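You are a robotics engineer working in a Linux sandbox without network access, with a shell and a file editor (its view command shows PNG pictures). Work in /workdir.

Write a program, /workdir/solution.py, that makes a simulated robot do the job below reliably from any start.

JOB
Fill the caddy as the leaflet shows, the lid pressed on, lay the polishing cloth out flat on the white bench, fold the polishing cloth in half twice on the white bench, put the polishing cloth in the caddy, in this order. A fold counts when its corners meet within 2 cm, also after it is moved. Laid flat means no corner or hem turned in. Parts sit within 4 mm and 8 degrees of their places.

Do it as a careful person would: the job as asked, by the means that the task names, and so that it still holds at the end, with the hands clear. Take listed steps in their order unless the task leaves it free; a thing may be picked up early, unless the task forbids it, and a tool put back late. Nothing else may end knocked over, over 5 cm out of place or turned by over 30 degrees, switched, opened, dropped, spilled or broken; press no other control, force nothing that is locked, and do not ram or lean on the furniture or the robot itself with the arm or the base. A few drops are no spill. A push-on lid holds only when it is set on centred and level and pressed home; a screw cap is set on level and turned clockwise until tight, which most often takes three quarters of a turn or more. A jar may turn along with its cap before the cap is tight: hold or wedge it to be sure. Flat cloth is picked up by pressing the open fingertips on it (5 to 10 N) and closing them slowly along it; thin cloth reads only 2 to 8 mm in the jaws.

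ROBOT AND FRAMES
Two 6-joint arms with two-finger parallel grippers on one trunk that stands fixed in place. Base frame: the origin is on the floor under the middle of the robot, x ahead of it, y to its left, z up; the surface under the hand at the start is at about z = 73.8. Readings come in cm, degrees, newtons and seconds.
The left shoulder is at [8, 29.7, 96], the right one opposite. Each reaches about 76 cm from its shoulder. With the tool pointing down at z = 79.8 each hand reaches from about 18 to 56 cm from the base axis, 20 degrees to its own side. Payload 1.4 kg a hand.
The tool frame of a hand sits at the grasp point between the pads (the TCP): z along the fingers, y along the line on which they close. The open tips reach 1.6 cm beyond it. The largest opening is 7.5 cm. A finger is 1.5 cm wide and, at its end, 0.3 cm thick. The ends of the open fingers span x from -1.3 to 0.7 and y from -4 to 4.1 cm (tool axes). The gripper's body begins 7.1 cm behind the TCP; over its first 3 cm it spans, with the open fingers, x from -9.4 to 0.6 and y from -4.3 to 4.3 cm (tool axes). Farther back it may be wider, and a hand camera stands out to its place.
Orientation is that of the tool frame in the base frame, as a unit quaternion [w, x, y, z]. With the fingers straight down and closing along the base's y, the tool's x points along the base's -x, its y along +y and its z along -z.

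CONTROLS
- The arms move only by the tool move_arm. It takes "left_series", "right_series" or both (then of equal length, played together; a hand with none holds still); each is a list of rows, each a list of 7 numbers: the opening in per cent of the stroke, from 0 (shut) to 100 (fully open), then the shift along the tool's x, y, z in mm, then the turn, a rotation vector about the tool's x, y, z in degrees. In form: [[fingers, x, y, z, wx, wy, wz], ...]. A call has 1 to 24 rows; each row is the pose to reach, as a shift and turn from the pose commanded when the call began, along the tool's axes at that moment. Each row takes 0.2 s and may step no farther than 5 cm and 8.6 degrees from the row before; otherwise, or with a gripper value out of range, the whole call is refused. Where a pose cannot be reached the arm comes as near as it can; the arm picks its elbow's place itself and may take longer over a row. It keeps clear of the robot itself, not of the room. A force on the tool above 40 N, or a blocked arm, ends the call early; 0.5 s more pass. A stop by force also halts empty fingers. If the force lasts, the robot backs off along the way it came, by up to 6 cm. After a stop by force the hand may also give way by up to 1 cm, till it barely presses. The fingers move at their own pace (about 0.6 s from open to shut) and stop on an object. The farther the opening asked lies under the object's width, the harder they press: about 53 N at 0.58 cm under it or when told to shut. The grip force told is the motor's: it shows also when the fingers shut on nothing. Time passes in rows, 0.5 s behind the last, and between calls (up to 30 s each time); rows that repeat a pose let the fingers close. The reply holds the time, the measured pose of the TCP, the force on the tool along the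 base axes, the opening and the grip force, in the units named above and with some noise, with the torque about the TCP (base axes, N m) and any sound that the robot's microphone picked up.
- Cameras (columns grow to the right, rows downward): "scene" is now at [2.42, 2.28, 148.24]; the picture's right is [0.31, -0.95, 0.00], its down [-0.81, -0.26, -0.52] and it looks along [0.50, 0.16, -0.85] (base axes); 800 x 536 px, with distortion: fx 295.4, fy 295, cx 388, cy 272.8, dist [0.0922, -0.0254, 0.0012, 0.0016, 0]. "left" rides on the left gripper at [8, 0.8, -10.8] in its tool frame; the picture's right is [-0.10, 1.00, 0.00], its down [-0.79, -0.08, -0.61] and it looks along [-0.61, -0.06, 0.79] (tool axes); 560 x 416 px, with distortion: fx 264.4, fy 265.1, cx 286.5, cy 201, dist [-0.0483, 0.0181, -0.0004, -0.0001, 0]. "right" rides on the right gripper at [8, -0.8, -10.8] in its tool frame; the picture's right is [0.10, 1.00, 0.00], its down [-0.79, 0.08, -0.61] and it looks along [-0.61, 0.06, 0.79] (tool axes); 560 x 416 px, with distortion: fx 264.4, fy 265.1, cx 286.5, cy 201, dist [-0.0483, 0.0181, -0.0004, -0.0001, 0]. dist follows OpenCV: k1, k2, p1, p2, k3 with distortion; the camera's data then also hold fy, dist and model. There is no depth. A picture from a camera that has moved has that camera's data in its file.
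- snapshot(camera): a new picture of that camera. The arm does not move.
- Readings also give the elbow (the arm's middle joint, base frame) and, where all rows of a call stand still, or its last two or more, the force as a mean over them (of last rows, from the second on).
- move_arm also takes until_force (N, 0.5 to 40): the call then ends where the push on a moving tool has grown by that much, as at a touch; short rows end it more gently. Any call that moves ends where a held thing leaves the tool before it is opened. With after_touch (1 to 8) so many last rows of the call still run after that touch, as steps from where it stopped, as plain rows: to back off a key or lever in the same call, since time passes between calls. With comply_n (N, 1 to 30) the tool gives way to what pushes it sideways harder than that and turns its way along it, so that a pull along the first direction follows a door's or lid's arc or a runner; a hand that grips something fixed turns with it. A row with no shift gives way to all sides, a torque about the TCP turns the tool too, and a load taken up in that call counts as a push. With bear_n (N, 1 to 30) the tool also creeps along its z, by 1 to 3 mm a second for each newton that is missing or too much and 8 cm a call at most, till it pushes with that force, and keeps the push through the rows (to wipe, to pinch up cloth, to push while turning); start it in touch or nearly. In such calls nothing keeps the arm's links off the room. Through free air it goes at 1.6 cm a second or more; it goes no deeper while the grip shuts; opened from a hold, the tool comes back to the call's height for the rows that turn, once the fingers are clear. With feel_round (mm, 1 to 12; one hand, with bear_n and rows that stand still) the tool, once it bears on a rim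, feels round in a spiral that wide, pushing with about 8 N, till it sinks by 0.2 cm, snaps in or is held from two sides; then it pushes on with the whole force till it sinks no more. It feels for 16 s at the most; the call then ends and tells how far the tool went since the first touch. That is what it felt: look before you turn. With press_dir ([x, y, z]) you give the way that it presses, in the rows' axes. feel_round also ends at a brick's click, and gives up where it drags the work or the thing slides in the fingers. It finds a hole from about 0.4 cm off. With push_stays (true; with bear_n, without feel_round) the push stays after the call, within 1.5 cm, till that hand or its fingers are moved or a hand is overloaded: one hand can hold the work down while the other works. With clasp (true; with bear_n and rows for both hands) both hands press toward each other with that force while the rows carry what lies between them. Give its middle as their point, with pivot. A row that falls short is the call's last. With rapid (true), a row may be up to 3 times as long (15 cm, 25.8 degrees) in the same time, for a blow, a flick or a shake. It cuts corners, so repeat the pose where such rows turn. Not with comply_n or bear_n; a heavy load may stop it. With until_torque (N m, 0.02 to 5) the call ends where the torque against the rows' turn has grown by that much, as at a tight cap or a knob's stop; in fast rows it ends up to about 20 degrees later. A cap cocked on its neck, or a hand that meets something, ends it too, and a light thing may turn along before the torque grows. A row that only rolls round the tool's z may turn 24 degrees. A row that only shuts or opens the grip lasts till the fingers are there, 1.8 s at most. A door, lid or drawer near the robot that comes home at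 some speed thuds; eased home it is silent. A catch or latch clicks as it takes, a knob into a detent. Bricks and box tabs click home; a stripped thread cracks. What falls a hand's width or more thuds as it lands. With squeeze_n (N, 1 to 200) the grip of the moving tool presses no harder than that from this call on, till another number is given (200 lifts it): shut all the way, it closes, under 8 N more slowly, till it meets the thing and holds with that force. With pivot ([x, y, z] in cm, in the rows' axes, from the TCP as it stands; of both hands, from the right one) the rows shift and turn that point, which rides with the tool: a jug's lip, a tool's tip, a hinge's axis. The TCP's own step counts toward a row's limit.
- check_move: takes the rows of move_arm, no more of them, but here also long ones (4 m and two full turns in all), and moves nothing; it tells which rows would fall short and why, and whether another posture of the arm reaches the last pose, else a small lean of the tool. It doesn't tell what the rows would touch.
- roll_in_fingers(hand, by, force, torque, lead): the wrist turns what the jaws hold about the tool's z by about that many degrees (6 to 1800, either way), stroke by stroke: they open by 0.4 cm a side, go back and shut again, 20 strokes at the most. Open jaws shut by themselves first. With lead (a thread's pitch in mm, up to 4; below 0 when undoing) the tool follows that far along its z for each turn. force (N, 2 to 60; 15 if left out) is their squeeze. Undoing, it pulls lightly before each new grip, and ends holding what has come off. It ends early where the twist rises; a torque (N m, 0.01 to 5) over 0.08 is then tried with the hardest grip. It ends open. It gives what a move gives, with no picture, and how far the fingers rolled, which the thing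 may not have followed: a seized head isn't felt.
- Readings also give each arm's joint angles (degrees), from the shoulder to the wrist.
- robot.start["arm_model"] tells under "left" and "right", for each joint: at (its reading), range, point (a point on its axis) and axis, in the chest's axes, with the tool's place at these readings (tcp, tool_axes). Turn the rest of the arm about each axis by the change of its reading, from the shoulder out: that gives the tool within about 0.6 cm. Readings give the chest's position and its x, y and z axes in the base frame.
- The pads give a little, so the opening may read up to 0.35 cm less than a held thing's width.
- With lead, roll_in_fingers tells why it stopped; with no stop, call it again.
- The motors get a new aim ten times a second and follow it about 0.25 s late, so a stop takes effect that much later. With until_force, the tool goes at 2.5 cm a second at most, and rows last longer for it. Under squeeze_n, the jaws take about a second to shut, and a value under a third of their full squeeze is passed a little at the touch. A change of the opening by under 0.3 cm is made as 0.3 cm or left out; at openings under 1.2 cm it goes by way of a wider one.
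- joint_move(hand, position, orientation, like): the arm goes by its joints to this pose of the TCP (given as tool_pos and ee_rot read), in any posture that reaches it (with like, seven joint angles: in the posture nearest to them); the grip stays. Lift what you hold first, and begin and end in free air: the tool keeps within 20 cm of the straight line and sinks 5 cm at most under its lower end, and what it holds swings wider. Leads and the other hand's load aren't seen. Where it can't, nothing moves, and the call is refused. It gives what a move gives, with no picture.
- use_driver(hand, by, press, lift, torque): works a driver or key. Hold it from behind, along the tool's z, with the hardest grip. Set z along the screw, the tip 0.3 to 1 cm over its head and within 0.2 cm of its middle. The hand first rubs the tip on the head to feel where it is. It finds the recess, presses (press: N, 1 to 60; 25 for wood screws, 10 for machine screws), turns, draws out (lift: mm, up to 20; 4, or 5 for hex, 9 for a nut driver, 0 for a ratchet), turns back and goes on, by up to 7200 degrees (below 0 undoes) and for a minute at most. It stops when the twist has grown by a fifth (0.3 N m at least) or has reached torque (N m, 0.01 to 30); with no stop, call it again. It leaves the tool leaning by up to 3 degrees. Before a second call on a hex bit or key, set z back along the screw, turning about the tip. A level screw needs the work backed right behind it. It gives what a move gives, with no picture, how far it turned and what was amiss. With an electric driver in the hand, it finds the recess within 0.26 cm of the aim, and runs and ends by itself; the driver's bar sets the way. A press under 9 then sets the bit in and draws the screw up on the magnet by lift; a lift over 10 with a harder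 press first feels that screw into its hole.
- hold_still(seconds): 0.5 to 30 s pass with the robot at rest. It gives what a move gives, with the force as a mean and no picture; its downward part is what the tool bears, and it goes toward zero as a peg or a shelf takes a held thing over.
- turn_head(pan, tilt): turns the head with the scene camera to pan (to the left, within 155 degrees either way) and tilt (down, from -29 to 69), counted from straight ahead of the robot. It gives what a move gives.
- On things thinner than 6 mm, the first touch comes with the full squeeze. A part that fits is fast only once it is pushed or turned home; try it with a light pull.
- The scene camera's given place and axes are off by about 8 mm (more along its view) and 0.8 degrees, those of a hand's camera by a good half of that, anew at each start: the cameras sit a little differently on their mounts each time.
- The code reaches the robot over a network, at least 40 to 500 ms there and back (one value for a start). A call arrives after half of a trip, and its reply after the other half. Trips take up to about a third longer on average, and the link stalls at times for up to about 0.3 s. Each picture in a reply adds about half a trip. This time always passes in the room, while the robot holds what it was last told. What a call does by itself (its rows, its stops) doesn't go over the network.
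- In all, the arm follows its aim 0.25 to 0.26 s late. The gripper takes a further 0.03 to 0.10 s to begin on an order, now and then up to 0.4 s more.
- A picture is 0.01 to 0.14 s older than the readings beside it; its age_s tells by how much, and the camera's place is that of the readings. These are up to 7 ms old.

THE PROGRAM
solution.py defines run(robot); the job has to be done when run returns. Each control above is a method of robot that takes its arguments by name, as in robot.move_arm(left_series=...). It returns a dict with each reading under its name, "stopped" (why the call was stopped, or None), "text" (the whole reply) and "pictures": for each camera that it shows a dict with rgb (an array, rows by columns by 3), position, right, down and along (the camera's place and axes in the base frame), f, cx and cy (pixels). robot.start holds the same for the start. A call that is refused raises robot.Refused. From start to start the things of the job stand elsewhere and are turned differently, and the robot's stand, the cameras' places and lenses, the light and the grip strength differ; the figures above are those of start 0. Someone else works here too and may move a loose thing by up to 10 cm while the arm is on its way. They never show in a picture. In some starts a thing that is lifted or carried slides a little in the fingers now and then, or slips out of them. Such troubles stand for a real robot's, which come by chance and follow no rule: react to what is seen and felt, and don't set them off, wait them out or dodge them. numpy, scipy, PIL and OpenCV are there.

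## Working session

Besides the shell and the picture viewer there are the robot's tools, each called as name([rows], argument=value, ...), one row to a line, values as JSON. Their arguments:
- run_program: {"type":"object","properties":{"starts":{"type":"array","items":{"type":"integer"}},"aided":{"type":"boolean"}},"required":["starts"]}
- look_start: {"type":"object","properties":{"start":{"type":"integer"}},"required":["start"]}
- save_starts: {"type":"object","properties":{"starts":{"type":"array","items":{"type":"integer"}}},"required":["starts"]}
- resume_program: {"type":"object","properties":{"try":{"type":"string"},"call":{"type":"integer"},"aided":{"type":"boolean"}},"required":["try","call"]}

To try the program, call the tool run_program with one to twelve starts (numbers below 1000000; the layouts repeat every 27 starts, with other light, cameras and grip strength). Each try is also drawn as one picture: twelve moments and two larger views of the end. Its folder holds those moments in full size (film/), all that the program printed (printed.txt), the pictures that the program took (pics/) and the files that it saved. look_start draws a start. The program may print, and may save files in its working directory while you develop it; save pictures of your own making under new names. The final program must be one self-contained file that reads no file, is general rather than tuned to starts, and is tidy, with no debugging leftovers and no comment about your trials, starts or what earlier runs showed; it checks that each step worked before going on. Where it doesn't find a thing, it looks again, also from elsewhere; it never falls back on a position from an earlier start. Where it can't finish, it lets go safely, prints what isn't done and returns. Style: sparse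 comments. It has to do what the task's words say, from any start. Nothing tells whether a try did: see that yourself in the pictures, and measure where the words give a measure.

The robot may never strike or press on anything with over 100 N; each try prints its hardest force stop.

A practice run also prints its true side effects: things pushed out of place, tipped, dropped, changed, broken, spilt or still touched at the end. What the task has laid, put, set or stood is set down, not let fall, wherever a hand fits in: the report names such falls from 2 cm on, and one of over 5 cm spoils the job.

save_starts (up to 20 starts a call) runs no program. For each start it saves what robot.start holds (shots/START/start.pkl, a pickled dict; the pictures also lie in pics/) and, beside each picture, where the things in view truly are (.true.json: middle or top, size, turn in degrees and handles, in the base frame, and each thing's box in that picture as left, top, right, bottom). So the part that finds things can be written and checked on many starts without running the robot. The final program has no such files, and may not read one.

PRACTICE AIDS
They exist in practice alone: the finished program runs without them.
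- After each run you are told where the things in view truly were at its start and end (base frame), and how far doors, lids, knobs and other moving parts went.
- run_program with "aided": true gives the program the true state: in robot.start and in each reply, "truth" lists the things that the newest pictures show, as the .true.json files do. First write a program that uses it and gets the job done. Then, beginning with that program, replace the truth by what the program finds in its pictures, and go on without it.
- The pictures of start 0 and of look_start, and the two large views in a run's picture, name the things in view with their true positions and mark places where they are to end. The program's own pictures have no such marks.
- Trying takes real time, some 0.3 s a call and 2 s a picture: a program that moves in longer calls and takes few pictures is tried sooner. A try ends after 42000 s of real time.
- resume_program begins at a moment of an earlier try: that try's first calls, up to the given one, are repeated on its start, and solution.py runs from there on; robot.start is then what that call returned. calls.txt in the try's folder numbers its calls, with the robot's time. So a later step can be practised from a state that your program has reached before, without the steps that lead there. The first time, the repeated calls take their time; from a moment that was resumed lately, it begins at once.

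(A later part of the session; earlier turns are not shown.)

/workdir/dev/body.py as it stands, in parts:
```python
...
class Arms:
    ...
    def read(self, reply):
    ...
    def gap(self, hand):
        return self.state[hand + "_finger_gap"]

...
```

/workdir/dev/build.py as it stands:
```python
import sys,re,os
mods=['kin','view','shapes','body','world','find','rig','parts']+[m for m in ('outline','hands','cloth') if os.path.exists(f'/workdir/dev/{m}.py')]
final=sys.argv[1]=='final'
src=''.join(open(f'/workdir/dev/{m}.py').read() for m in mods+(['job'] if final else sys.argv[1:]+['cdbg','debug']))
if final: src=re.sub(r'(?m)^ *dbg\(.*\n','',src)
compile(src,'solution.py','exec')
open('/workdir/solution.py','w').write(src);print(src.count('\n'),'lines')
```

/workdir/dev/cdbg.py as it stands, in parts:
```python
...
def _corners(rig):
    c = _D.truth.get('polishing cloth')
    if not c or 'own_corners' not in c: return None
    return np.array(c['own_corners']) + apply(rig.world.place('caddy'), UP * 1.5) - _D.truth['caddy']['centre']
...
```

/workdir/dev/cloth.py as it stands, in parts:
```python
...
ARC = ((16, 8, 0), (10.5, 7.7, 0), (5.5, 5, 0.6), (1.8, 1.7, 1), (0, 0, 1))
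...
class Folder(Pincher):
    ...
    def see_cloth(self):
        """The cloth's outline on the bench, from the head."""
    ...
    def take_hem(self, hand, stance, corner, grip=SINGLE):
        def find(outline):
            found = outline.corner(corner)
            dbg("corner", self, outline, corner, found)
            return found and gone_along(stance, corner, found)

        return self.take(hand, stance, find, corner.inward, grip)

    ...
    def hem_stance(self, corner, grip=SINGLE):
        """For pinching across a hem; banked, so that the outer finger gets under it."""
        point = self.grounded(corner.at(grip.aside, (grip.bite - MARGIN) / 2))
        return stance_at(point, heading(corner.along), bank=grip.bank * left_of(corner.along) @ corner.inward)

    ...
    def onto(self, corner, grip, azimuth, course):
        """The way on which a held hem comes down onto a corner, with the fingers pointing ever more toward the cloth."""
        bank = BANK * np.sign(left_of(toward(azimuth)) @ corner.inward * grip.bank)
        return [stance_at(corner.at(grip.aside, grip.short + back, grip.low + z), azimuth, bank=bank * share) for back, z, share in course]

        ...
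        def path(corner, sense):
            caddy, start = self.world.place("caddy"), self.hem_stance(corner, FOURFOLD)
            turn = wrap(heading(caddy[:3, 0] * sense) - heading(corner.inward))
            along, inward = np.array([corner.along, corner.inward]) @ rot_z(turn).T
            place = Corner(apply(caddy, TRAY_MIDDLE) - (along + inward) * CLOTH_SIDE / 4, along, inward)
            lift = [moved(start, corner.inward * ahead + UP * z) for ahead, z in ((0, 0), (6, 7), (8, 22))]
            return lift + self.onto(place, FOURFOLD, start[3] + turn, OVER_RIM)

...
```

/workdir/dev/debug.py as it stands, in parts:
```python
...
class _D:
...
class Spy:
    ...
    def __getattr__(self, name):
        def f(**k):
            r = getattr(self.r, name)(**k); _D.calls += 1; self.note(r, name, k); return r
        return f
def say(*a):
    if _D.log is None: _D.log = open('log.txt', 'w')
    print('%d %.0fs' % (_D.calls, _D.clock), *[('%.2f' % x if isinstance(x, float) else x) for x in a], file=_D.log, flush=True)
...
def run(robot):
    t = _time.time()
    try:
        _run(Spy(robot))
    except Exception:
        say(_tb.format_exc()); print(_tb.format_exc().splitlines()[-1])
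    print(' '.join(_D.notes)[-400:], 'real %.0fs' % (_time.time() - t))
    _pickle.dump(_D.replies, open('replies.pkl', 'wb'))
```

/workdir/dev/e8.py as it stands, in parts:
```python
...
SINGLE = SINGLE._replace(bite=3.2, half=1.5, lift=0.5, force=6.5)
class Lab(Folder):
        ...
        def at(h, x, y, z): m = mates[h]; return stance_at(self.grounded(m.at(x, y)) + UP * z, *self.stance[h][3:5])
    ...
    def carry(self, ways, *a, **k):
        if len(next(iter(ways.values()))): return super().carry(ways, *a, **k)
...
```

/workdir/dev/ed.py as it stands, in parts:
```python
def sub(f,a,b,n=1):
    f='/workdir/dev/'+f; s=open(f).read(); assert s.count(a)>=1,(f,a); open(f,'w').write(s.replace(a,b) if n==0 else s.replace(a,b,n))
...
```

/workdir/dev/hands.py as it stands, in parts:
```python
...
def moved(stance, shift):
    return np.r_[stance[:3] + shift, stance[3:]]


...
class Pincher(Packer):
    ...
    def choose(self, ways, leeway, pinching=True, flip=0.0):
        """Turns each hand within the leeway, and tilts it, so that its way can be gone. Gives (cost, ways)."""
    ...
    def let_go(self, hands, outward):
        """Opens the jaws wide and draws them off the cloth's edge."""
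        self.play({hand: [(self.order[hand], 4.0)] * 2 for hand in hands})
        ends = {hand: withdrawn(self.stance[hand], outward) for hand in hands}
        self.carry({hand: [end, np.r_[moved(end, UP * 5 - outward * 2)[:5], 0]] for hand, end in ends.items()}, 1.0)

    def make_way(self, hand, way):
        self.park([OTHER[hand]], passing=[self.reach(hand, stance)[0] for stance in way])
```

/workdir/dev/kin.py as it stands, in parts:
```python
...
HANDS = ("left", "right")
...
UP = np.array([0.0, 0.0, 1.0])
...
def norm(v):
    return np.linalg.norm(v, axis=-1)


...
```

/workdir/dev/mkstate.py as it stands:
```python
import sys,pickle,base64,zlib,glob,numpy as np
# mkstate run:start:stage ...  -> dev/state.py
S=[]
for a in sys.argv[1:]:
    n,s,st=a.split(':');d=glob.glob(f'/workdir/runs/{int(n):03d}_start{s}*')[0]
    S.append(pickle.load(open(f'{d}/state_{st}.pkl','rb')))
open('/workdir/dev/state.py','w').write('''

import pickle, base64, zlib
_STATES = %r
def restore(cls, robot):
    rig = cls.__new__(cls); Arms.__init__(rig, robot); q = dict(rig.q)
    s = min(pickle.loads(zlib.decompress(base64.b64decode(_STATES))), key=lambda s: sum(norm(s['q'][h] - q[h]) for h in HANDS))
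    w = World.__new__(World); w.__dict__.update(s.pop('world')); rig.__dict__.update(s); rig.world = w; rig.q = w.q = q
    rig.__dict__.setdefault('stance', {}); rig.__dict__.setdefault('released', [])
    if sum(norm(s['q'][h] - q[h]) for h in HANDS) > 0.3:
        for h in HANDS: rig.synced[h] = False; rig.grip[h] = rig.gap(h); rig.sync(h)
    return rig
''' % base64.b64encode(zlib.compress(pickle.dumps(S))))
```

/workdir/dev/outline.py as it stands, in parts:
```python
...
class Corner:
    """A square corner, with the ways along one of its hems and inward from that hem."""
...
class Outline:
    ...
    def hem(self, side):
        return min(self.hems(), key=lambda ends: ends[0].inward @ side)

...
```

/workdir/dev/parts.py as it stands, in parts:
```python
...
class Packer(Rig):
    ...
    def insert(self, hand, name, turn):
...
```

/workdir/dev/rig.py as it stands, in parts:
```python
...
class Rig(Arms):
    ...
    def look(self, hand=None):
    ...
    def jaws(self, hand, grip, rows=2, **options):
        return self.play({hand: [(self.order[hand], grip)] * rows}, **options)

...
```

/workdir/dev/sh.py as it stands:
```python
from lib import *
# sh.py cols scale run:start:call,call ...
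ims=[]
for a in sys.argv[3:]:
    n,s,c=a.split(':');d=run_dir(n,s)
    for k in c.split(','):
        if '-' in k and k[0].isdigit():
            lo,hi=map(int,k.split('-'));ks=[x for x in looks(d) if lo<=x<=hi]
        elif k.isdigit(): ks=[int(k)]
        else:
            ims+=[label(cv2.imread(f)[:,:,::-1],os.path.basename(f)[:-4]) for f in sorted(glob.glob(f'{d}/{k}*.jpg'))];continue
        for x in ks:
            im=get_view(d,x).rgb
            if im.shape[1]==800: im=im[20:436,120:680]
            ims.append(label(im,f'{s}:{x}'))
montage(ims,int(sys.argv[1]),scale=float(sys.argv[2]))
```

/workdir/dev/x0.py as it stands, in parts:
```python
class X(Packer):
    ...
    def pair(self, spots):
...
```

run_program(starts=[30,31,33,35,37,38,42,28], aided=true)

```text
start 30: the program ran to its end; ended at 1737 s after 835 calls; force stops 0; side effects: none; picture: runs/056_start30/film.png
truly, at the start (base frame, cm): caddy middle [38.9, -30.1, 74.7], turned -96.0 degrees; beeswax tin middle [38.7, -8.6, 75.4], turned 177.0 degrees; round wax brush middle [37.3, -0.1, 78.7], turned -103.0 degrees; small oil flask middle [54.3, -4.5, 77.3], turned -39.0 degrees; cork block middle [45.6, -13.1, 75.6], turned -171.0 degrees; tin lid middle [63.9, 1.7, 73.7], turned 84.0 degrees; polishing cloth middle [48.8, 32.1, 75.4], its own corners [[54.7, 28.9, 73.3], [58.0, 35.3, 74.2], [48.8, 36.9, 77.5], [39.2, 24.1, 73.4]], 19% lying open; white bench top [60.6, -2.1, 73.2], turned -96.0 degrees; caddy top [34.9, -29.7, 73.8], turned -96.0 degrees; brush stand middle [52.3, -14.2, 74.4], turned -96.0 degrees
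truly, at the end (base frame, cm): caddy middle [38.9, -30.1, 74.7], turned -96.0 degrees; beeswax tin middle [50.5, -24.1, 76.0], turned 172.0 degrees; round wax brush middle [49.8, -29.1, 79.3], turned -139.0 degrees; small oil flask middle [49.4, -33.5, 77.9], turned -12.0 degrees; cork block middle [49.0, -38.9, 76.2], turned 84.0 degrees; tin lid middle [50.5, -24.1, 77.9], turned 78.0 degrees; polishing cloth middle [43.2, 7.6, 73.5], its own corners [[50.8, -7.9, 74.1], [53.7, 21.5, 74.3], [48.8, 21.7, 74.0], [44.5, -5.6, 74.5]], 58% lying open; white bench top [60.6, -2.1, 73.2], turned -96.0 degrees; caddy top [34.9, -29.7, 73.8], turned -96.0 degrees
tin@35 38:the lid wasn't where it had been seen lid@72 brush@96 flask@126 cork@171 a20 186:the cloth wasn't where it had been seen a19 a41 a65 a99 a55 a55 a56 a56 a56 a54 a56 MEET [6.7 4.9] all 29.7 real 2918s

start 31: the program ran to its end; ended at 5361 s after 2268 calls; force stops 0; side effects: none; picture: runs/056_start31/film.png
truly, at the start (base frame, cm): caddy middle [43.0, -33.7, 75.5], turned -100.0 degrees; beeswax tin middle [32.7, -2.9, 76.2], turned -146.0 degrees; round wax brush middle [33.4, 7.2, 79.5], turned 91.0 degrees; small oil flask middle [59.5, 1.8, 78.1], turned -46.0 degrees; cork block middle [51.6, -3.2, 76.4], turned 156.0 degrees; tin lid middle [61.3, -7.7, 74.5], turned 1.0 degrees; polishing cloth middle [48.0, 27.1, 76.0], its own corners [[50.8, 25.7, 74.0], [57.2, 31.7, 75.6], [47.4, 32.2, 77.1], [33.8, 25.1, 74.0]], 27% lying open; white bench top [59.0, -2.8, 74.0], turned -95.0 degrees; caddy top [39.1, -32.9, 74.5], turned -100.0 degrees; brush stand middle [51.0, -15.2, 75.2], turned -95.0 degrees
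truly, at the end (base frame, cm): caddy middle [43.1, -33.7, 75.5], turned -100.0 degrees; beeswax tin middle [55.0, -28.6, 76.8], turned -136.0 degrees; round wax brush middle [54.0, -33.6, 80.1], turned 30.0 degrees; small oil flask middle [53.2, -38.2, 78.7], turned -27.0 degrees; cork block middle [52.4, -43.3, 77.0], turned 79.0 degrees; tin lid middle [55.0, -28.6, 78.6], turned -20.0 degrees; polishing cloth middle [45.3, 7.7, 74.2], its own corners [[60.3, 22.0, 75.1], [32.5, 22.5, 74.0], [30.7, -6.5, 74.2], [55.0, -4.0, 75.0]], 94% lying open; white bench top [59.0, -2.8, 74.0], turned -95.0 degrees; caddy top [39.1, -32.9, 74.5], turned -100.0 degrees
KeyError: 'enough'
tin@38 lid@62 brush@92 flask@112 182:the cork didn't go into its pocket cork@228 a29 a53 a97 a58 a57 a53 543:the cloth wasn't gripped a50 a57 a57 a58 a58 a61 a62 a62 a61 a67 a97 a96 a99 a97 a96 a96 a96 a98 a95 a93 a97 a96 a96 a96 a96 a95 a96 a96 a96 a96 a96 a96 a96 a96 a96 a96 a95 a96 a96 a97 a96 a96 a96 a96 a96 a96 a95 a96 a96 a96 a96 a96 a96 a96 a96 real 11226s

start 33: the program ran to its end; ended at 1601 s after 987 calls; force stops 0; side effects: none; picture: runs/056_start33/film.png
truly, at the start (base frame, cm): caddy middle [42.1, -34.1, 75.2], turned -96.0 degrees; beeswax tin middle [48.1, -5.6, 75.9], turned -134.0 degrees; round wax brush middle [56.7, -18.3, 79.2], turned -132.0 degrees; small oil flask middle [51.2, 5.2, 77.8], turned -85.0 degrees; cork block middle [43.8, 12.0, 76.1], turned 31.0 degrees; tin lid middle [32.5, -0.6, 74.2], turned 1.0 degrees; polishing cloth middle [42.6, 23.7, 75.7], its own corners [[46.3, 20.9, 73.7], [51.5, 28.2, 73.8], [40.1, 24.1, 79.2], [31.4, 19.8, 73.7]], 26% lying open; white bench top [59.1, -6.8, 73.7], turned -102.0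 degrees; caddy top [38.1, -33.7, 74.2], turned -96.0 degrees; brush stand middle [49.6, -18.1, 74.9], turned -102.0 degrees
truly, at the end (base frame, cm): caddy middle [42.1, -34.1, 75.2], turned -96.0 degrees; beeswax tin middle [53.7, -28.0, 76.5], turned 171.0 degrees; round wax brush middle [53.0, -33.2, 79.8], turned -148.0 degrees; small oil flask middle [52.5, -37.8, 78.4], turned -42.0 degrees; cork block middle [52.1, -43.0, 76.7], turned 85.0 degrees; tin lid middle [53.7, -28.0, 78.3], turned -73.0 degrees; polishing cloth middle [42.0, 3.3, 74.0], its own corners [[48.0, 17.0, 75.4], [51.7, 15.2, 75.0], [47.2, -12.9, 75.1], [42.7, -11.0, 74.7]], 58% lying open; white bench top [59.1, -6.8, 73.7], turned -102.0 degrees; caddy top [38.1, -33.7, 74.2], turned -96.0 degrees
tin@51 lid@82 brush@137 flask@167 cork@197 a26 a69 a84 a99 a60 a55 502:the cloth wasn't gripped a52 a57 a100 a55 a56 a57 a56 a55 MEET [4.1 4.9] all 29.9 real 2830s

start 35: the program ran to its end; ended at 3115 s after 1520 calls; force stops 0; side effects: none; picture: runs/056_start35/film.png
truly, at the start (base frame, cm): caddy middle [43.3, -35.8, 76.0], turned 95.0 degrees; beeswax tin middle [40.4, -9.2, 76.7], turned -154.0 degrees; round wax brush middle [62.6, -11.0, 80.0], turned -18.0 degrees; small oil flask middle [43.5, -20.6, 78.6], turned 171.0 degrees; cork block middle [62.1, 7.3, 76.9], turned 7.0 degrees; tin lid middle [54.2, 1.4, 75.0], turned 74.0 degrees; polishing cloth middle [45.7, 29.8, 76.5], its own corners [[49.3, 26.7, 74.6], [53.8, 34.4, 77.6], [46.0, 34.9, 75.7], [32.7, 26.7, 74.6]], 24% lying open; white bench top [60.1, -1.3, 74.5], turned -88.0 degrees; caddy top [47.2, -35.4, 75.1], turned 95.0 degrees; brush stand middle [53.6, -14.5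, 75.7], turned -88.0 degrees
truly, at the end (base frame, cm): caddy middle [43.3, -35.8, 76.0], turned 95.0 degrees; beeswax tin middle [33.3, -44.0, 77.3], turned 151.0 degrees; round wax brush middle [32.8, -38.7, 80.6], turned -82.0 degrees; small oil flask middle [32.4, -34.4, 79.2], turned -143.0 degrees; cork block middle [31.8, -29.1, 77.5], turned -84.0 degrees; tin lid middle [33.3, -44.0, 79.2], turned 9.0 degrees; polishing cloth middle [44.4, 7.7, 74.9], its own corners [[50.1, -6.6, 75.7], [46.4, 20.1, 75.9], [50.5, 24.5, 75.2], [55.3, -3.0, 75.3]], 57% lying open; white bench top [60.1, -1.3, 74.5], turned -88.0 degrees; caddy top [47.2, -35.4, 75.1], turned 95.0 degrees
tin@39 lid@62 brush@87 flask@112 cork@156 a24 161:the cloth wasn't where it had been seen a24 a42 a66 a98 a51 a39 a41 a42 a41 654:the cloth wasn't gripped a39 a39 a37 a37 a36 a33 a31 a33 a35 a29 a34 a36 a31 a48 1097:the right hand didn't get to the cloth a50 1122:the right hand didn't get to the cloth a51 a45 a92 a95 a95 a95 a95 a53 a54 MEET [6.3 6.1] all 31.1 real 6892s

start 37: the program ran to its end; ended at 1173 s after 739 calls; force stops 0; side effects: none; picture: runs/056_start37/film.png
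truly, at the start (base frame, cm): caddy middle [36.7, -37.1, 74.6], turned -95.0 degrees; beeswax tin middle [29.6, -6.3, 75.3], turned 23.0 degrees; round wax brush middle [55.6, -23.6, 78.6], turned 10.0 degrees; small oil flask middle [39.5, -15.2, 77.3], turned -179.0 degrees; cork block middle [52.2, 8.8, 75.5], turned -42.0 degrees; tin lid middle [57.8, -9.7, 73.7], turned 1.0 degrees; polishing cloth middle [54.6, 18.9, 75.3], its own corners [[57.3, 14.2, 73.2], [64.3, 12.6, 74.9], [55.6, 21.4, 79.5], [42.2, 23.2, 73.2]], 23% lying open; white bench top [58.6, -9.7, 73.1], turned -105.0 degrees; caddy top [32.7, -36.7, 73.7], turned -95.0 degrees; brush stand middle [48.6, -20.5, 74.3], turned -105.0 degrees; leaflet middle [77.1, -16.7, 86.4], turned -115.0 degrees
truly, at the end (base frame, cm): caddy middle [36.7, -37.1, 74.6], turned -95.0 degrees; beeswax tin middle [48.0, -30.9, 75.9], turned -23.0 degrees; round wax brush middle [47.7, -36.1, 79.2], turned -6.0 degrees; small oil flask middle [47.2, -40.6, 77.9], turned 105.0 degrees; cork block middle [46.6, -45.9, 76.1], turned -95.0 degrees; tin lid middle [48.0, -30.9, 77.8], turned -25.0 degrees; polishing cloth middle [44.3, 4.5, 73.4], its own corners [[52.8, 17.2, 73.5], [44.9, -10.1, 74.1], [47.4, -12.1, 74.7], [56.5, 16.0, 74.7]], 54% lying open; white bench top [58.6, -9.7, 73.1], turned -105.0 degrees; caddy top [32.7, -36.7, 73.7], turned -95.0 degrees
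tin@49 lid@70 brush@102 flask@123 cork@154 a23 a39 a67 a98 a55 a55 a55 a58 a60 a55 a55 MEET [4.1 3.3] all 29.8 real 2259s

start 38: the program ran to its end; ended at 1587 s after 878 calls; force stops 0; side effects: none; picture: runs/056_start38/film.png
truly, at the start (base frame, cm): caddy middle [40.9, -38.5, 75.0], turned -95.0 degrees; beeswax tin middle [56.3, -0.8, 75.7], turned -13.0 degrees; round wax brush middle [55.5, -12.2, 79.0], turned -153.0 degrees; small oil flask middle [45.5, -15.3, 77.7], turned 97.0 degrees; cork block middle [29.2, -5.1, 75.9], turned -17.0 degrees; tin lid middle [38.6, -8.2, 74.1], turned 20.0 degrees; polishing cloth middle [49.4, 21.3, 75.9], its own corners [[52.6, 16.6, 73.6], [58.5, 20.8, 75.7], [50.3, 25.4, 80.2], [38.0, 20.9, 73.7]], 20% lying open; white bench top [59.8, -10.3, 73.5], turned -102.0 degrees; caddy top [36.9, -38.2, 74.1], turned -95.0 degrees; brush stand middle [50.3, -21.6, 74.7], turned -102.0 degrees
truly, at the end (base frame, cm): caddy middle [40.9, -38.5, 75.0], turned -95.0 degrees; beeswax tin middle [52.1, -32.3, 76.3], turned -50.0 degrees; round wax brush middle [52.3, -37.6, 79.7], turned 172.0 degrees; small oil flask middle [51.5, -42.0, 78.3], turned 1.0 degrees; cork block middle [51.1, -47.2, 76.5], turned -95.0 degrees; tin lid middle [52.1, -32.3, 78.2], turned -16.0 degrees; polishing cloth middle [44.7, 1.9, 73.8], its own corners [[56.3, 14.5, 75.0], [51.4, 15.3, 74.1], [45.5, -13.1, 74.6], [50.7, -14.1, 73.6]], 57% lying open; white bench top [59.8, -10.3, 73.5], turned -102.0 degrees; caddy top [36.9, -38.2, 74.1], turned -95.0 degrees
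tin@46 lid@77 brush@103 flask@134 cork@158 a22 a57 a98 a55 a56 a58 a51 a48 623:the cloth wasn't gripped a49 a54 a99 a60 a55 MEET [5.  5.4] all 29.6 real 2803s

start 42: the program ran to its end; ended at 1577 s after 922 calls; force stops 0; side effects: none; picture: runs/056_start42/film.png
truly, at the start (base frame, cm): caddy middle [42.0, -32.1, 75.8], turned -91.0 degrees; beeswax tin middle [47.7, 8.4, 76.5], turned -109.0 degrees; round wax brush middle [41.1, -14.2, 79.8], turned 171.0 degrees; small oil flask middle [57.3, 1.2, 78.4], turned -19.0 degrees; cork block middle [32.7, -3.9, 76.7], turned -162.0 degrees; tin lid middle [52.4, -6.5, 74.8], turned 87.0 degrees; polishing cloth middle [43.3, 31.1, 76.5], its own corners [[43.6, 26.4, 74.4], [51.1, 28.6, 75.3], [40.0, 34.3, 78.7], [31.0, 33.4, 74.4]], 20% lying open; white bench top [58.6, -1.3, 74.3], turned -89.0 degrees; caddy top [38.0, -32.0, 74.9], turned -91.0 degrees; brush stand middle [51.9, -14.5, 75.5], turned -89.0 degrees
truly, at the end (base frame, cm): caddy middle [42.0, -32.1, 75.8], turned -91.0 degrees; beeswax tin middle [53.0, -25.2, 77.1], turned -140.0 degrees; round wax brush middle [52.7, -30.4, 80.4], turned 150.0 degrees; small oil flask middle [52.8, -35.0, 79.0], turned 10.0 degrees; cork block middle [52.6, -40.2, 77.3], turned 89.0 degrees; tin lid middle [53.0, -25.2, 79.0], turned 48.0 degrees; polishing cloth middle [42.5, 11.7, 74.7], its own corners [[39.0, 28.1, 75.5], [31.2, -0.1, 75.8], [35.4, -1.7, 75.9], [41.9, 26.6, 74.7]], 51% lying open; white bench top [58.6, -1.3, 74.3], turned -89.0 degrees; caddy top [38.0, -32.0, 74.9], turned -91.0 degrees
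tin@44 lid@88 brush@113 flask@136 cork@172 a22 177:the cloth wasn't where it had been seen a22 a36 a48 a96 a99 a55 a55 a55 a55 a55 655:the cloth wasn't where it had been seen a54 a60 a98 a55 a61 MEET [3.4 4.5] all 30.0 real 2882s

start 28: the program ran to its end; ended at 1664 s after 1028 calls; force stops 0; side effects: none; picture: runs/056_start28/film.png
truly, at the start (base frame, cm): caddy middle [57.6, -25.3, 75.8], turned 84.0 degrees; beeswax tin middle [39.9, 17.4, 76.5], turned 6.0 degrees; round wax brush middle [66.3, 0.0, 79.8], turned 35.0 degrees; small oil flask middle [38.0, -6.7, 78.4], turned 163.0 degrees; cork block middle [42.2, 6.4, 76.7], turned 29.0 degrees; tin lid middle [54.7, 7.5, 74.8], turned -123.0 degrees; polishing cloth middle [43.7, 34.3, 76.7], its own corners [[47.2, 31.8, 74.4], [53.9, 35.9, 76.0], [45.5, 39.7, 76.2], [31.7, 33.5, 74.4]], 21% lying open; white bench top [63.7, 6.3, 74.3], turned -85.0 degrees; caddy top [61.6, -25.8, 74.9], turned 84.0 degrees; brush stand middle [63.5, -3.5, 75.5], turned -76.0 degrees
truly, at the end (base frame, cm): caddy middle [57.9, -25.6, 75.8], turned 85.0 degrees; beeswax tin middle [46.7, -31.8, 77.1], turned -50.0 degrees; round wax brush middle [46.9, -26.7, 80.4], turned -29.0 degrees; small oil flask middle [47.3, -22.1, 79.0], turned 168.0 degrees; cork block middle [47.7, -16.9, 77.3], turned 85.0 degrees; tin lid middle [46.7, -31.8, 79.0], turned -158.0 degrees; polishing cloth middle [45.7, 16.6, 74.6], its own corners [[33.8, 29.7, 74.8], [41.8, 29.0, 75.6], [44.2, 1.8, 75.1], [38.7, 1.5, 74.4]], 60% lying open; white bench top [63.7, 6.3, 74.3], turned -85.0 degrees; caddy top [61.9, -25.9, 74.9], turned 85.0 degrees
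tin@43 lid@68 brush@122 flask@146 232:the cork didn't go into its pocket cork@297 a20 301:the cloth wasn't where it had been seen a20 a38 a43 a97 a54 489:bad a54 a52 a99 a53 a55 a47 a44 a43 a49 MEET [8.1 5.6] all 29.8 real 3089s
```

```bash
cd /workdir && python - <<'E'
import sys; sys.path.insert(0,'dev')
from ed import *
import os; os.chdir('dev')
print(open('ed.py').read())
E
cat > dev/t18.py <<'E'
import numpy as np, glob, sys
np.set_printoptions(precision=1, suppress=True, linewidth=200)
R=[]
for f in sorted(glob.glob('/workdir/runs/056_start*/log.txt')):
    s=int(f.split('start')[1].split('/')[0])
    for l in open(f):
        w=l.split()
        if len(w)>3 and w[2]=='REL': R.append([s,w[3]=='left']+list(map(float,w[4:])))
R=np.array(R); p=dict(zip('s left c0 c1 flip gap aside low short bank z edge l0 l1'.split(),R.T)); X=R[:,14:].reshape(-1,4,3)
ok=(np.hypot(p['l0'],p['l1'])<1.6)&(p['gap']<0.33); ok=np.repeat(ok[::2]&ok[1::2],2); print(len(R),ok.sum())
def st(X): return '%s±%s'%(np.median(X,0),1.48*np.median(abs(X-np.median(X,0)),0))
for f in (0,1):
    m=ok&(p['flip']==f); print('flip',f,m.sum())
    for k in range(4): print('  ',k,st(X[m,k]), 'd',st(X[m,k]-X[m,k-1]) if k else '')
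    for n in 'aside low short bank z'.split():
        for mm in (p[n]<np.median(p[n][m])-(n=='bank'),p[n]>=np.median(p[n][m])-(n=='bank')):
            if (m&mm).any(): print('    ',n,'%.1f'%p[n][m&mm].mean(),(m&mm).sum(),st(X[m&mm,0]),st(X[m&mm,3]))
E
python dev/t18.py
```

```text
def sub(f,a,b,n=1):
    f='/workdir/dev/'+f; s=open(f).read(); assert s.count(a)>=1,(f,a); open(f,'w').write(s.replace(a,b) if n==0 else s.replace(a,b,n))
def between(f,a,b,new):
    f='/workdir/dev/'+f; s=open(f).read(); i=s.index(a); j=s.index(b,i) if b else len(s); open(f,'w').write(s[:i]+new+s[j:])

118 68
flip 0 22
   0 [0.3 0.8 0.2]±[0.7 1.  0.7] d 
   1 [0.4 0.8 0.1]±[0.8 0.9 0.7] d [0. 0. 0.]±[0.2 0.2 0. ]
   2 [ 0.4  0.8 -0.1]±[0.9 1.4 0.8] d [ 0.  -0.1  0. ]±[0.1 0.4 0.1]
   3 [0.5 0.9 0. ]±[0.8 1.6 0.7] d [0. 0. 0.]±[0.1 0.2 0. ]
     aside 1.7 10 [0.4 0.9 0.3]±[0.6 0.9 0.5] [0.6 1.1 0.2]±[0.8 0.8 0.5]
     aside 2.5 12 [ 0.2  0.7 -0.2]±[0.8 1.1 0.9] [ 0.3 -0.1 -0.2]±[0.8 1.9 0.7]
     low 2.0 10 [ 0.2  1.2 -0.5]±[0.6 0.7 0.4] [ 0.3  1.4 -0.4]±[0.8 1.3 0.5]
     low 3.3 12 [0.4 0.2 0.4]±[0.8 1.1 0.4] [ 0.6 -0.2  0.2]±[1.  1.9 0.6]
     short 2.1 10 [0.3 0.  0.2]±[0.9 1.1 0.7] [ 0.3 -0.6  0. ]±[0.9 1.2 0.8]
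     short 3.3 12 [0.4 1.2 0.2]±[0.6 0.7 0.7] [0.5 1.4 0. ]±[0.6 1.  0.6]
     bank 20.0 10 [0.2 0.5 0.3]±[1.2 2.5 0.6] [0.3 0.4 0.1]±[1.3 1.8 1. ]
     bank 50.0 12 [ 0.3  0.9 -0.2]±[0.5 0.7 0.8] [ 0.5  1.1 -0.1]±[0.6 1.3 0.7]
     z 0.7 10 [ 0.1  0.4 -0.2]±[0.8 1.  0.4] [ 0.3 -0.4 -0.2]±[0.9 1.7 0.3]
     z 0.9 12 [0.4 1.  0.4]±[0.6 1.1 0.9] [0.5 1.2 0.5]±[0.8 1.5 0.6]
flip 1 46
   0 [ 0.4 -0.   0.6]±[0.5 1.5 1. ] d 
   1 [ 0.4 -0.1  0.5]±[0.6 1.6 0.9] d [0.1 0.  0. ]±[0.1 0.2 0. ]
   2 [ 0.3 -0.6  0.6]±[0.7 1.4 0.8] d [-0.  -0.4  0. ]±[0.2 0.4 0.1]
   3 [ 0.3 -0.5  0.5]±[0.8 1.3 1. ] d [0. 0. 0.]±[0.1 0.1 0.1]
     aside 2.0 22 [0.4 0.3 0.5]±[0.7 2.6 0.9] [ 0.4 -0.4  0.5]±[0.6 1.7 1. ]
     aside 3.0 24 [ 0.3 -0.1  0.6]±[0.4 1.  0.8] [ 0.3 -0.5  0.5]±[0.9 1.1 1. ]
     low 1.9 22 [0.4 0.9 0.6]±[0.4 1.9 0.7] [ 0.4 -0.1  0.4]±[0.6 2.  0.9]
     low 2.9 24 [ 0.3 -0.3  0.4]±[0.6 0.9 1. ] [ 0.2 -0.6  0.6]±[0.9 0.9 1. ]
     short 2.2 22 [ 0.3 -0.3  0.4]±[0.9 1.7 0.9] [ 0.3 -0.9  0.6]±[0.8 1.2 0.8]
     short 3.3 24 [0.4 0.6 0.6]±[0.4 1.4 0.9] [ 0.3 -0.1  0.3]±[0.8 1.3 1.1]
     bank 20.0 18 [ 0.4 -0.5  0.6]±[0.5 1.3 1.2] [ 0.3 -0.9  0.6]±[0.7 1.2 1.3]
     bank 50.0 28 [0.3 0.7 0.6]±[0.6 1.6 0.7] [ 0.4 -0.2  0.5]±[0.8 1.3 0.8]
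     z 0.6 20 [ 0.3 -0.3  0.6]±[0.7 2.1 0.7] [ 0.4 -0.9  0.4]±[1.3 1.3 0.6]
     z 0.9 26 [0.4 0.4 0.6]±[0.4 1.1 1.2] [ 0.3 -0.4  0.7]±[0.6 1.  1. ]
```

```bash
cd /workdir && cat >> dev/t18.py <<'E'
import cv2
ims=[]
for i in np.flatnonzero(ok&(p['flip']==1))[::4][:12]:
    o=int(2-p['left'][i]); pair=[]
    for c,k in ((p['c0'][i]+o,0),(p['c1'][i]-2+o,3)):
        im=cv2.imread('/workdir/runs/056_start%d/p%04d.jpg'%(p['s'][i],c))[20:250,130:450].copy()
        cv2.putText(im,'%d %s'%(p['s'][i],X[i,k]),(3,15),0,.45,(0,0,255),1); pair.append(im)
    ims.append(np.hstack(pair))
cv2.imwrite('/workdir/v/a.png',np.vstack([np.hstack(ims[k:k+2]) for k in range(0,10,2)]))
E
python dev/t18.py >/dev/null
```

```text
(no output)
```

View /workdir/v/a.png

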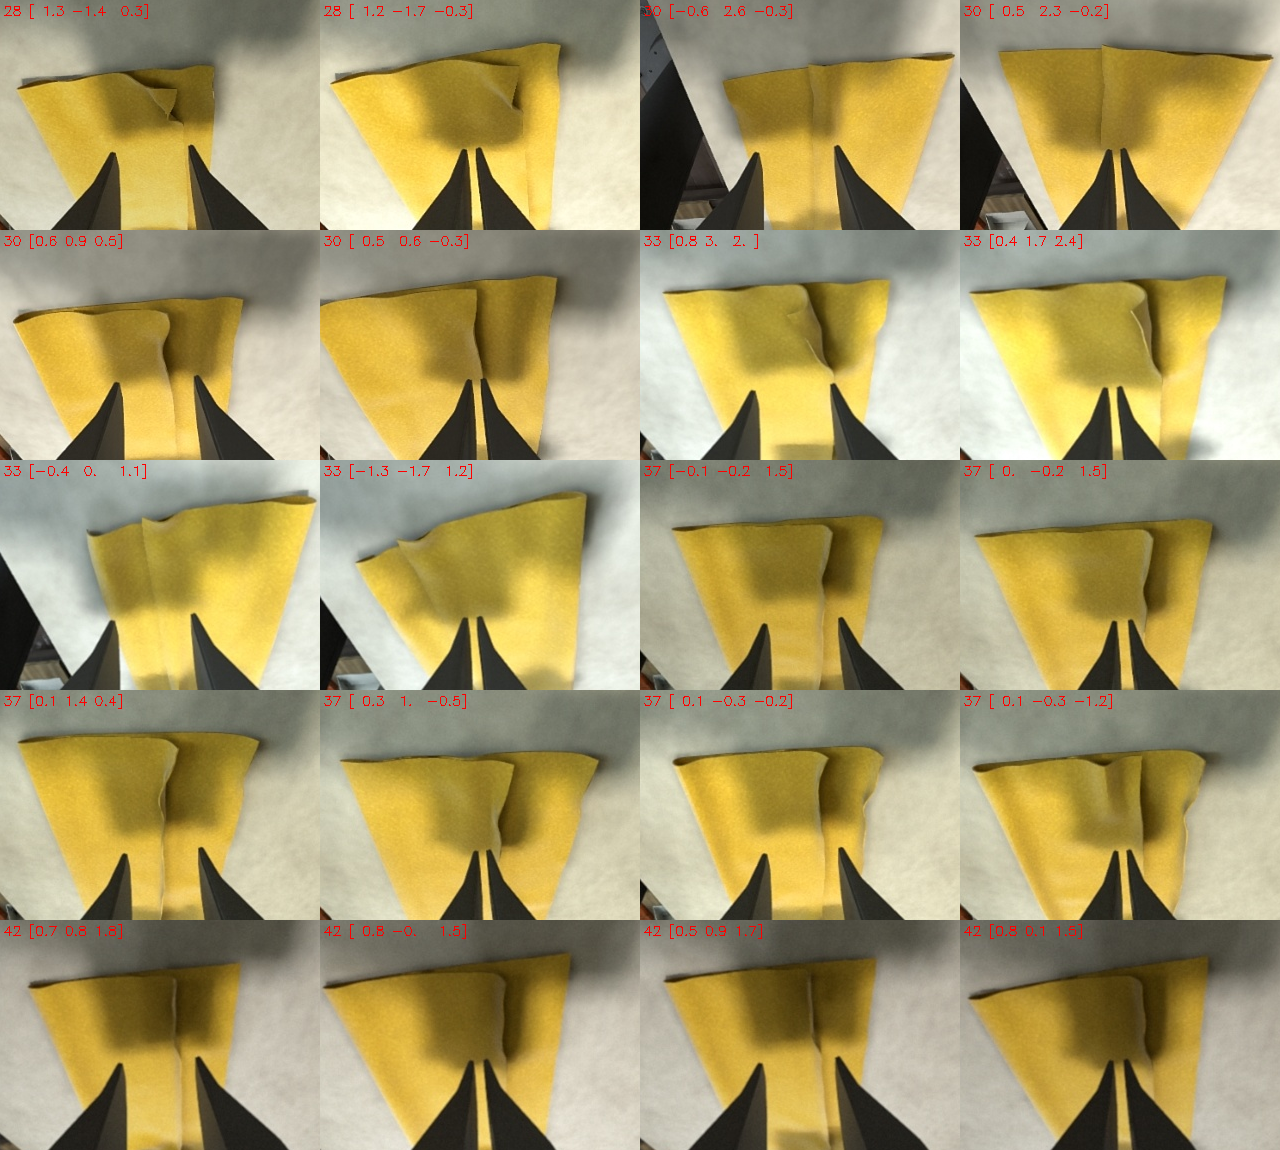

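```bash
cd /workdir && cat >> dev/t18.py <<'E'
print('=====')
for s in sorted(set(p['s'])):
    m=np.flatnonzero(p['s']==s)[::2]
    print(int(s),' '.join('%s%.1f/%.1f'%('nF'[int(p['flip'][i])],X[i,0,2],X[i+1,0,2]) for i in m))
E
python dev/t18.py | sed -n '/=====/,$p'; grep CLOTH runs/056_start31/log.txt | sed -n '3p;15,22p;56,58p' | cut -c1-130;  grep -h 'CLOTH 0 area 0.9\|CLOTH 0 area 1' runs/05[36]_start{6,8,11,15,30,33,37,38,42}/log.txt 2>/dev/null| cut -c1-120 | head -24
```

```text
=====
28 F1.2/0.8 F0.3/-0.1 F-0.1/-0.6 n0.4/0.4 F-0.9/0.8 n0.6/1.1 F0.0/0.9 n0.9/0.5
30 F1.5/0.5 n0.0/-0.2 n0.9/-0.3 n-0.7/1.8 F-0.3/0.1 F-0.2/-0.5 F-0.3/0.5 F0.5/0.4
31 n-0.5/1.0 F0.1/0.7 F-0.2/1.4
33 n0.0/0.4 F2.0/-0.3 F1.0/0.1 F1.1/0.3 n0.1/0.2 F0.7/0.8 n0.3/-0.7 n0.5/-0.1
35 F0.9/-0.7 F0.4/0.9 F0.0/1.4 n0.0/0.9 F-0.4/-0.2 n0.2/0.0 n0.6/0.5 F0.8/0.7
37 F1.5/1.0 F1.0/1.2 n-0.4/-0.7 n0.4/0.4 F0.4/0.6 F0.5/0.7 n-0.2/-0.2 F-0.2/-0.5
38 F0.3/-0.4 n-0.3/0.3 n0.8/-0.7 F1.0/0.6 F-1.5/-2.6 n1.0/0.4 n-0.7/-0.1 F-0.9/1.7
42 F1.8/1.4 F0.3/1.8 F1.7/0.2 F1.6/1.9 F1.6/1.3 F1.7/1.3 n-1.5/-0.5 F-0.8/0.0
313 468s CLOTH 0 area 0.97 flaw 0.76 [-0.4 -1.  -0.3 -0.4] 0.50 0.80 open 0.97 [0.  0.  0.2 2.3] 
844 1514s CLOTH 0 area 0.61 flaw 9.52 open 0.60  
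876 1594s CLOTH 0 area 0.67 flaw 7.76 open 0.65  
908 1667s CLOTH 0 area 0.97 flaw 2.54 [-0.   0.  -1.1 -0.4] 3.60 2.40 open 0.94 [1.8 0.1 0.1 1.2] 
938 1751s CLOTH 0 area 0.96 flaw 2.03 [-0.5 -0.  -1.3 -0.2] 2.80 1.90 open 0.93 [1.5 0.1 0.2 1.9] 
969 1824s CLOTH 0 area 0.99 flaw 2.37 [-0.  -0.4  0.1  0. ] 3.30 2.40 open 0.97 [1.3 0.  0.1 1.3] 
999 1910s CLOTH 0 area 0.97 flaw 2.31 [-0.4 -0.1 -0.8 -0. ] 3.20 2.20 open 0.94 [1.3 0.1 0.2 1.6] 
1029 1991s CLOTH 0 area 0.96 flaw 2.32 [-0.2 -0.1 -1.1 -0.1] 3.20 2.30 open 0.95 [1.3 0.1 0.2 1.5] 
1059 2077s CLOTH 0 area 0.96 flaw 2.30 [-0.3 -0.  -0.9 -0.4] 3.20 2.30 open 0.95 [1.3 0.  0.3 1.6] 
2113 4946s CLOTH 0 area 0.96 flaw 2.43 [-0.2  0.  -1.5 -0.2] 3.40 2.40 open 0.93 [1.1 0.1 0.3 0.8] 
2144 5027s CLOTH 0 area 0.96 flaw 2.45 [-0.2  0.1 -1.4 -0.3] 3.40 2.40 open 0.94 [1.1 0.  0.3 0.8] 
2175 5108s CLOTH 0 area 0.96 flaw 2.39 [-0.4  0.1 -1.6 -0.2] 3.30 2.30 open 0.94 [1.1 0.  0.3 0.9] 
248 388s CLOTH 0 area 0.96 flaw 1.75 [-2.3 -0.8  0.4  0. ] 0.90 1.00 open 0.96 [0.2 0.5 0.1 0.1] 
277 451s CLOTH 0 area 0.97 flaw 0.96 [-1.  -0.5 -0.3  0.2] 1.30 1.20 open 0.98 [0.2 0.1 0.1 0.1] 
262 417s CLOTH 0 area 0.98 flaw 0.69 [-0.1 -0.9 -0.3 -0.5] 0.60 0.40 open 0.98 [0.1 0.1 0.5 2. ] 
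291 482s CLOTH 0 area 0.99 flaw 0.50 [ 0.2 -0.5 -0.6 -0.4] 0.60 0.50 open 0.99 [0.1 0.1 0.5 0.7] 
356 572s CLOTH 0 area 0.96 flaw 0.89 [-0.9 -0.  -0.7 -0.7] 1.30 0.80 open 0.96 [ 0.4  1.4  0.2 -0. ] 
385 632s CLOTH 0 area 0.98 flaw 0.83 [-1.1  0.2 -0.2 -0.6] 1.00 0.70 open 0.97 [0.2 1.4 0.2 0. ] 
262 433s CLOTH 0 area 0.98 flaw 0.60 [-0.6 -0.5  0.1 -0.6] 0.80 0.50 open 0.98 [0.7 1.3 0.1 0.1] 
291 490s CLOTH 0 area 0.98 flaw 0.45 [-0.4 -0.4 -0.  -0.6] 0.50 0.50 open 0.98 [0.5 1.2 0.1 0.1] 
712 1222s CLOTH 0 area 1.01 flaw 0.37 [ 0.3 -0.2 -0.1  0. ] 0.50 0.30 open 0.99 [0.3 0.1 0.4 1.7] 
741 1281s CLOTH 0 area 1.01 flaw 0.34 [ 0.3 -0.2 -0.1 -0. ] 0.50 0.30 open 0.99 [0.3 0.1 0.4 1.7] 
290 606s CLOTH 0 area 0.99 flaw 0.67 [-0.1 -0.4 -0.2 -0.3] 0.90 0.70 open 0.98 [0.1 0.1 0.1 1.2] 
311 471s CLOTH 0 area 0.99 flaw 1.04 [-0.4  0.1 -0.  -0.6] 1.50 1.10 open 0.98 [0.2 1.7 0.  0.3] 
583 942s CLOTH 0 area 1.00 flaw 0.73 [-0.3 -0.3  0.1  0.2] 1.00 0.90 open 0.98 [0.8 0.  0.  1.9] 
245 385s CLOTH 0 area 0.98 flaw 0.45 [-0.6 -0.6 -0.2 -0.3] 0.40 0.30 open 0.98 [0.8 0.7 0.1 0.1] 
259 430s CLOTH 0 area 0.98 flaw 0.72 [-0.3 -0.6 -0.2 -0.5] 1.00 0.70 open 0.98 [1.2 0.1 0.5 1.8] 
692 1240s CLOTH 0 area 0.99 flaw 0.80 [ 0.2 -0.2 -0.7 -0.3] 1.10 0.90 open 0.98 [1.5 0.9 0.1 1.7] 
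302 494s CLOTH 0 area 0.96 flaw 2.50 [-0.3 -0.8 -0.1 -0.6] 3.50 2.40 open 0.96 [0.1 3.1 1.1 1.8] 
336 568s CLOTH 0 area 0.99 flaw 0.44 [-0.3 -0.4 -0.  -0.1] 0.60 0.40 open 0.99 [0.1 0.1 0.1 0.1] 
736 1266s CLOTH 0 area 0.98 flaw 0.44 [-0.6 -0.  -0.5 -0.2] 0.60 0.40 open 0.99 [0.2 0.1 0.1 0.1] 
```

```bash
cd /workdir && python - <<'E'
import sys; sys.path.insert(0,'dev')
from ed import *
sub('debug.py',"            r = getattr(self.r, name)(**k);","            if _time.time() - _D.t0 > globals().get('LIMIT', 3000): raise KeyError('time')\n            r = getattr(self.r, name)(**k);")
sub('debug.py',"    t = _time.time()\n","    t = _D.t0 = _time.time()\n")
E
cat > dev/e7.py <<'E'


def run(robot):
    rig = restore(Folder, robot)
    o = rig.see_cloth(); g = SINGLE._replace(bite=3.2, half=1.5, lift=0.5, force=6.5, aside=2.0)
    cs = [c for side in (np.array([1., 0, 0]), np.array([-1., 0, 0])) for c in sorted(o.hem(side), key=lambda c: -c.point[1])]
    for c, hand, (T, F) in zip(cs, HANDS * 2, PLAN):
        s = rig.hem_stance(c, g); mate = Corner(c.at(7, 13), c.along, -c.inward)
        cost, ways = rig.choose({hand: [s, moved(s, c.inward * 4 + c.along * 2 + UP * 6)] + rig.onto(mate, g, s[3], ARC[2:])}, 24, flip=0.5)
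        way = ways[hand]; rig.make_way(hand, way)
        k = np.argmin(norm(_corners(rig) - c.point))
        rig.take_hem(hand, way[0], c, g); t0 = _D.clock
        if F != 7: rig.jaws(hand, 0.0, squeeze_n=F)
        while T > 0: rig.read(robot.hold_still(seconds=min(T, 30))); T -= 30
        rig.carry({hand: way[1:]}, 3); gap = rig.gap(hand); f = rig.state[hand + '_finger_force']; t = _D.clock - t0
        rig.let_go([hand], c.inward); z = []
        for w in (0.5, 20):
            rig.read(robot.hold_still(seconds=w)); v = rig.look(hand); z.append(_corners(rig)[k, 2] - rig.world.level)
        cv2.imwrite('p%03d.jpg' % _D.calls, v.rgb[:, :, ::-1])
        say('CREASE', k, hand, t, f, gap, *z)
PLAN = [(0, 7), (120, 7), (120, 1.5), (0, 7)]
E
python dev/mkstate.py 56:42:s336 && python dev/build.py state e7
```

```text
2655 lines
```

resume_program(try="056_start42", call=336, aided=true)

```text
start 42: the program ran to its end; ended at 1014 s after 83 calls; force stops 0; side effects: none; picture: runs/057_start42/film.png
truly, at the start (base frame, cm): caddy middle [42.0, -32.1, 75.8], turned -91.0 degrees; beeswax tin middle [47.7, 8.4, 76.5], turned -109.0 degrees; round wax brush middle [41.1, -14.2, 79.8], turned 171.0 degrees; small oil flask middle [57.3, 1.2, 78.4], turned -19.0 degrees; cork block middle [32.7, -3.9, 76.7], turned -162.0 degrees; tin lid middle [52.4, -6.5, 74.8], turned 87.0 degrees; polishing cloth middle [43.3, 31.1, 76.5], its own corners [[43.6, 26.4, 74.4], [51.1, 28.6, 75.3], [40.0, 34.3, 78.7], [31.0, 33.4, 74.4]], 20% lying open; white bench top [58.6, -1.3, 74.3], turned -89.0 degrees; caddy top [38.0, -32.0, 74.9], turned -91.0 degrees; brush stand middle [51.9, -14.5, 75.5], turned -89.0 degrees
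truly, at the end (base frame, cm): caddy middle [42.0, -32.1, 75.8], turned -91.0 degrees; beeswax tin middle [53.0, -25.2, 77.1], turned -140.0 degrees; round wax brush middle [52.7, -30.4, 80.4], turned 150.0 degrees; polishing cloth middle [44.1, 8.7, 75.2], its own corners [[43.0, 11.4, 74.5], [43.8, 4.5, 77.5], [37.0, 2.5, 78.9], [42.1, 12.5, 78.5]], 43% lying open; white bench top [58.6, -1.3, 74.3], turned -89.0 degrees; brush stand middle [51.9, -14.5, 75.5], turned -89.0 degrees; leaflet middle [78.7, 4.7, 87.5], turned -87.0 degrees
 real 716s
```

```bash
cd /workdir && grep 'CREASE\|pinch\|!\|Err' runs/057_start42/log.txt | cut -c1-120; cd dev; python sh.py 4 0.6 57:42:p
```

```text
14 589s   pinch left 1.4/1 0.24 [-86.  46.  -4.]
21 619s CREASE 0 left 3.20 6.80 0.24 2.30 2.30
32 640s   pinch right 1.3/1 0.27 [82. 24.  4.]
43 792s CREASE 1 right 125.80 9.10 0.27 2.20 2.20
54 812s   pinch left 1.4/0 0.27 [-98.   0.   4.]
66 965s CREASE 3 left 126.90 5.90 0.27 4.20 4.20
76 985s   pinch right 1.4/1 0.20 [82. 24. -4.]
83 1014s CREASE 2 right 3.20 8.00 0.20 4.60 4.60
```

View /workdir/v/a.png

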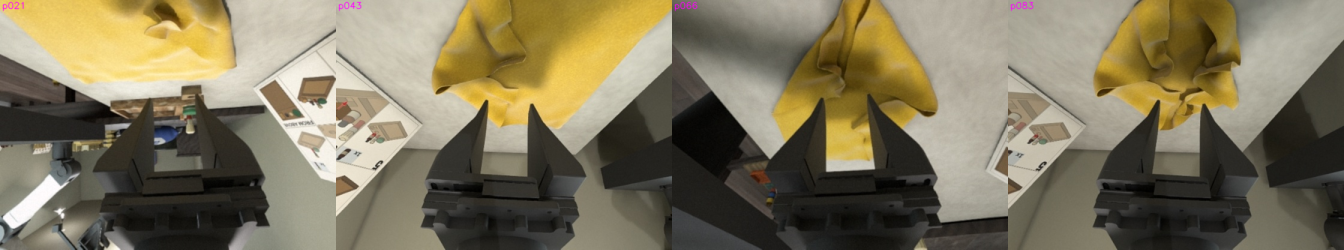

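```bash
cd /workdir && sed -n '/def take_side/,/def stow/p' dev/cloth_046.txt | head -90; sed -n '/def pinch/,/def has_cloth/p' dev/hands_old.txt dev/cloth_046.txt | head -30
```

```text
(no output)
```

```bash
cd /workdir && grep -n 'def ' dev/cloth_046.txt | tail -16 | tr -s ' ' | cut -c1-80;  sed -n '200,251p' dev/cloth_hang.txt; grep -n -A12 'def pinch' dev/cloth_hang.txt dev/hands_old.txt | cut -d- -f3- | head -16
```

```text
198: def ending(corner, azimuth):
208: def spread(self, outline, luck):
230: def by_corner(self, outline, stance, corner):
239: def hem_stance(self, corner, grip):
244: def take_hem(self, hand, stance, corner, grip):
248: def take_layers(self, hand, way, corner, grip):
260: def onto(self, corner, grip, azimuth, course):
265: def slip_off(self, ways, grip):
272: def close_fold(self, ways, mates, grip):
287: def first_fold(self, outline, hems):
289: def ending(corner, azimuth):
313: def second_fold(self, outline, side):
330: def stow(self, outline, sides):
332: def path(corner, sense):
360: def put_down(self):
367: def pack_cloth(self):
    def take_side(self, hand, stance, ends, opening, force):
        """Pinches at the stance, gone along with the two corners of a side to where a close look shows them."""
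        def find(outline):
            found = [outline.corner(end, (along * sign, inward)) for end, sign in zip(ends, (1, -1))]
            dbg("corner", self, outline, ends, found)
            if None in found:
                return None
            (a, _), (b, _) = found
            turn = rot_z(heading(b - a) - heading(along))
            return moved(stance, ((a + b) / 2 + turn @ (stance[:3] - middle) - stance[:3]) * LEVEL)

        along, middle = unit(ends[1] - ends[0]), ends.mean(0)
        inward = left_of(along)
        return self.take(hand, stance, find, inward, opening, force, 9.0, 0.0)

    def trail_ways(self, starts, way, place, turn):
        """Ways that lift the cloth by a crease and draw it out, crease first, over the place."""
        middle = np.mean([start[:3] for start in starts.values()], 0)
        way = rot_z(turn) @ way
        return {hand: [start, moved(start, UP * 18)]
                + [np.r_[place + rot_z(turn) @ (start[:3] - middle) + way * ahead + UP * z, start[3] + turn] for ahead, z in TRAIL]
                for hand, start in starts.items()}

    def fold(self, outline, sides):
        """Lifts the cloth by its middle line, so that the halves hang together. Gives the crease's side."""
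        box = outline.box()
        best = (np.inf,)
        for out in np.vstack([box[1], -box[1]]):
            if sides and out @ sides[0] > -0.7:
                continue
            for team in [{hand: out} for hand in HANDS] if sides else [{"left": out, "right": -out}]:
                ends = {hand: box_side(*box, side) for hand, side in team.items()}
                starts = {hand: np.r_[self.grounded(ends[hand].mean(0)) - side * INSET[len(sides)], heading(-side)]
                          for hand, side in team.items()}
                for way in (left_of(out), -left_of(out)):
                    turn = wrap(heading(self.site[:3, 0]) - heading(way), 90)
                    cost, ways = self.choose(self.trail_ways(starts, way, self.site[:3, 3], turn), 8, flip=0.5)
                    if cost < best[0]:
                        best = (cost, ways, ends, [rot_z(turn) @ side for side in sides + [way]])
        if np.isinf(best[0]):
            raise OutOfReach("the cloth lies badly for folding")
        cost, ways, ends, creases = best
        dbg("lay", self, cost, ways)
        for hand, way in ways.items():
            self.take_side(hand, way[0], ends[hand], 3.6, 8)
        self.carry({hand: way[1:2] for hand, way in ways.items()})
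        dbg("peek", self, ways)
        self.carry({hand: way[2:] for hand, way in ways.items()}, 1.5)
        self.let_go({hand: way[-1] for hand, way in ways.items()}, 3.6)
        dbg("folded", self, ways, creases)
        return creases
```

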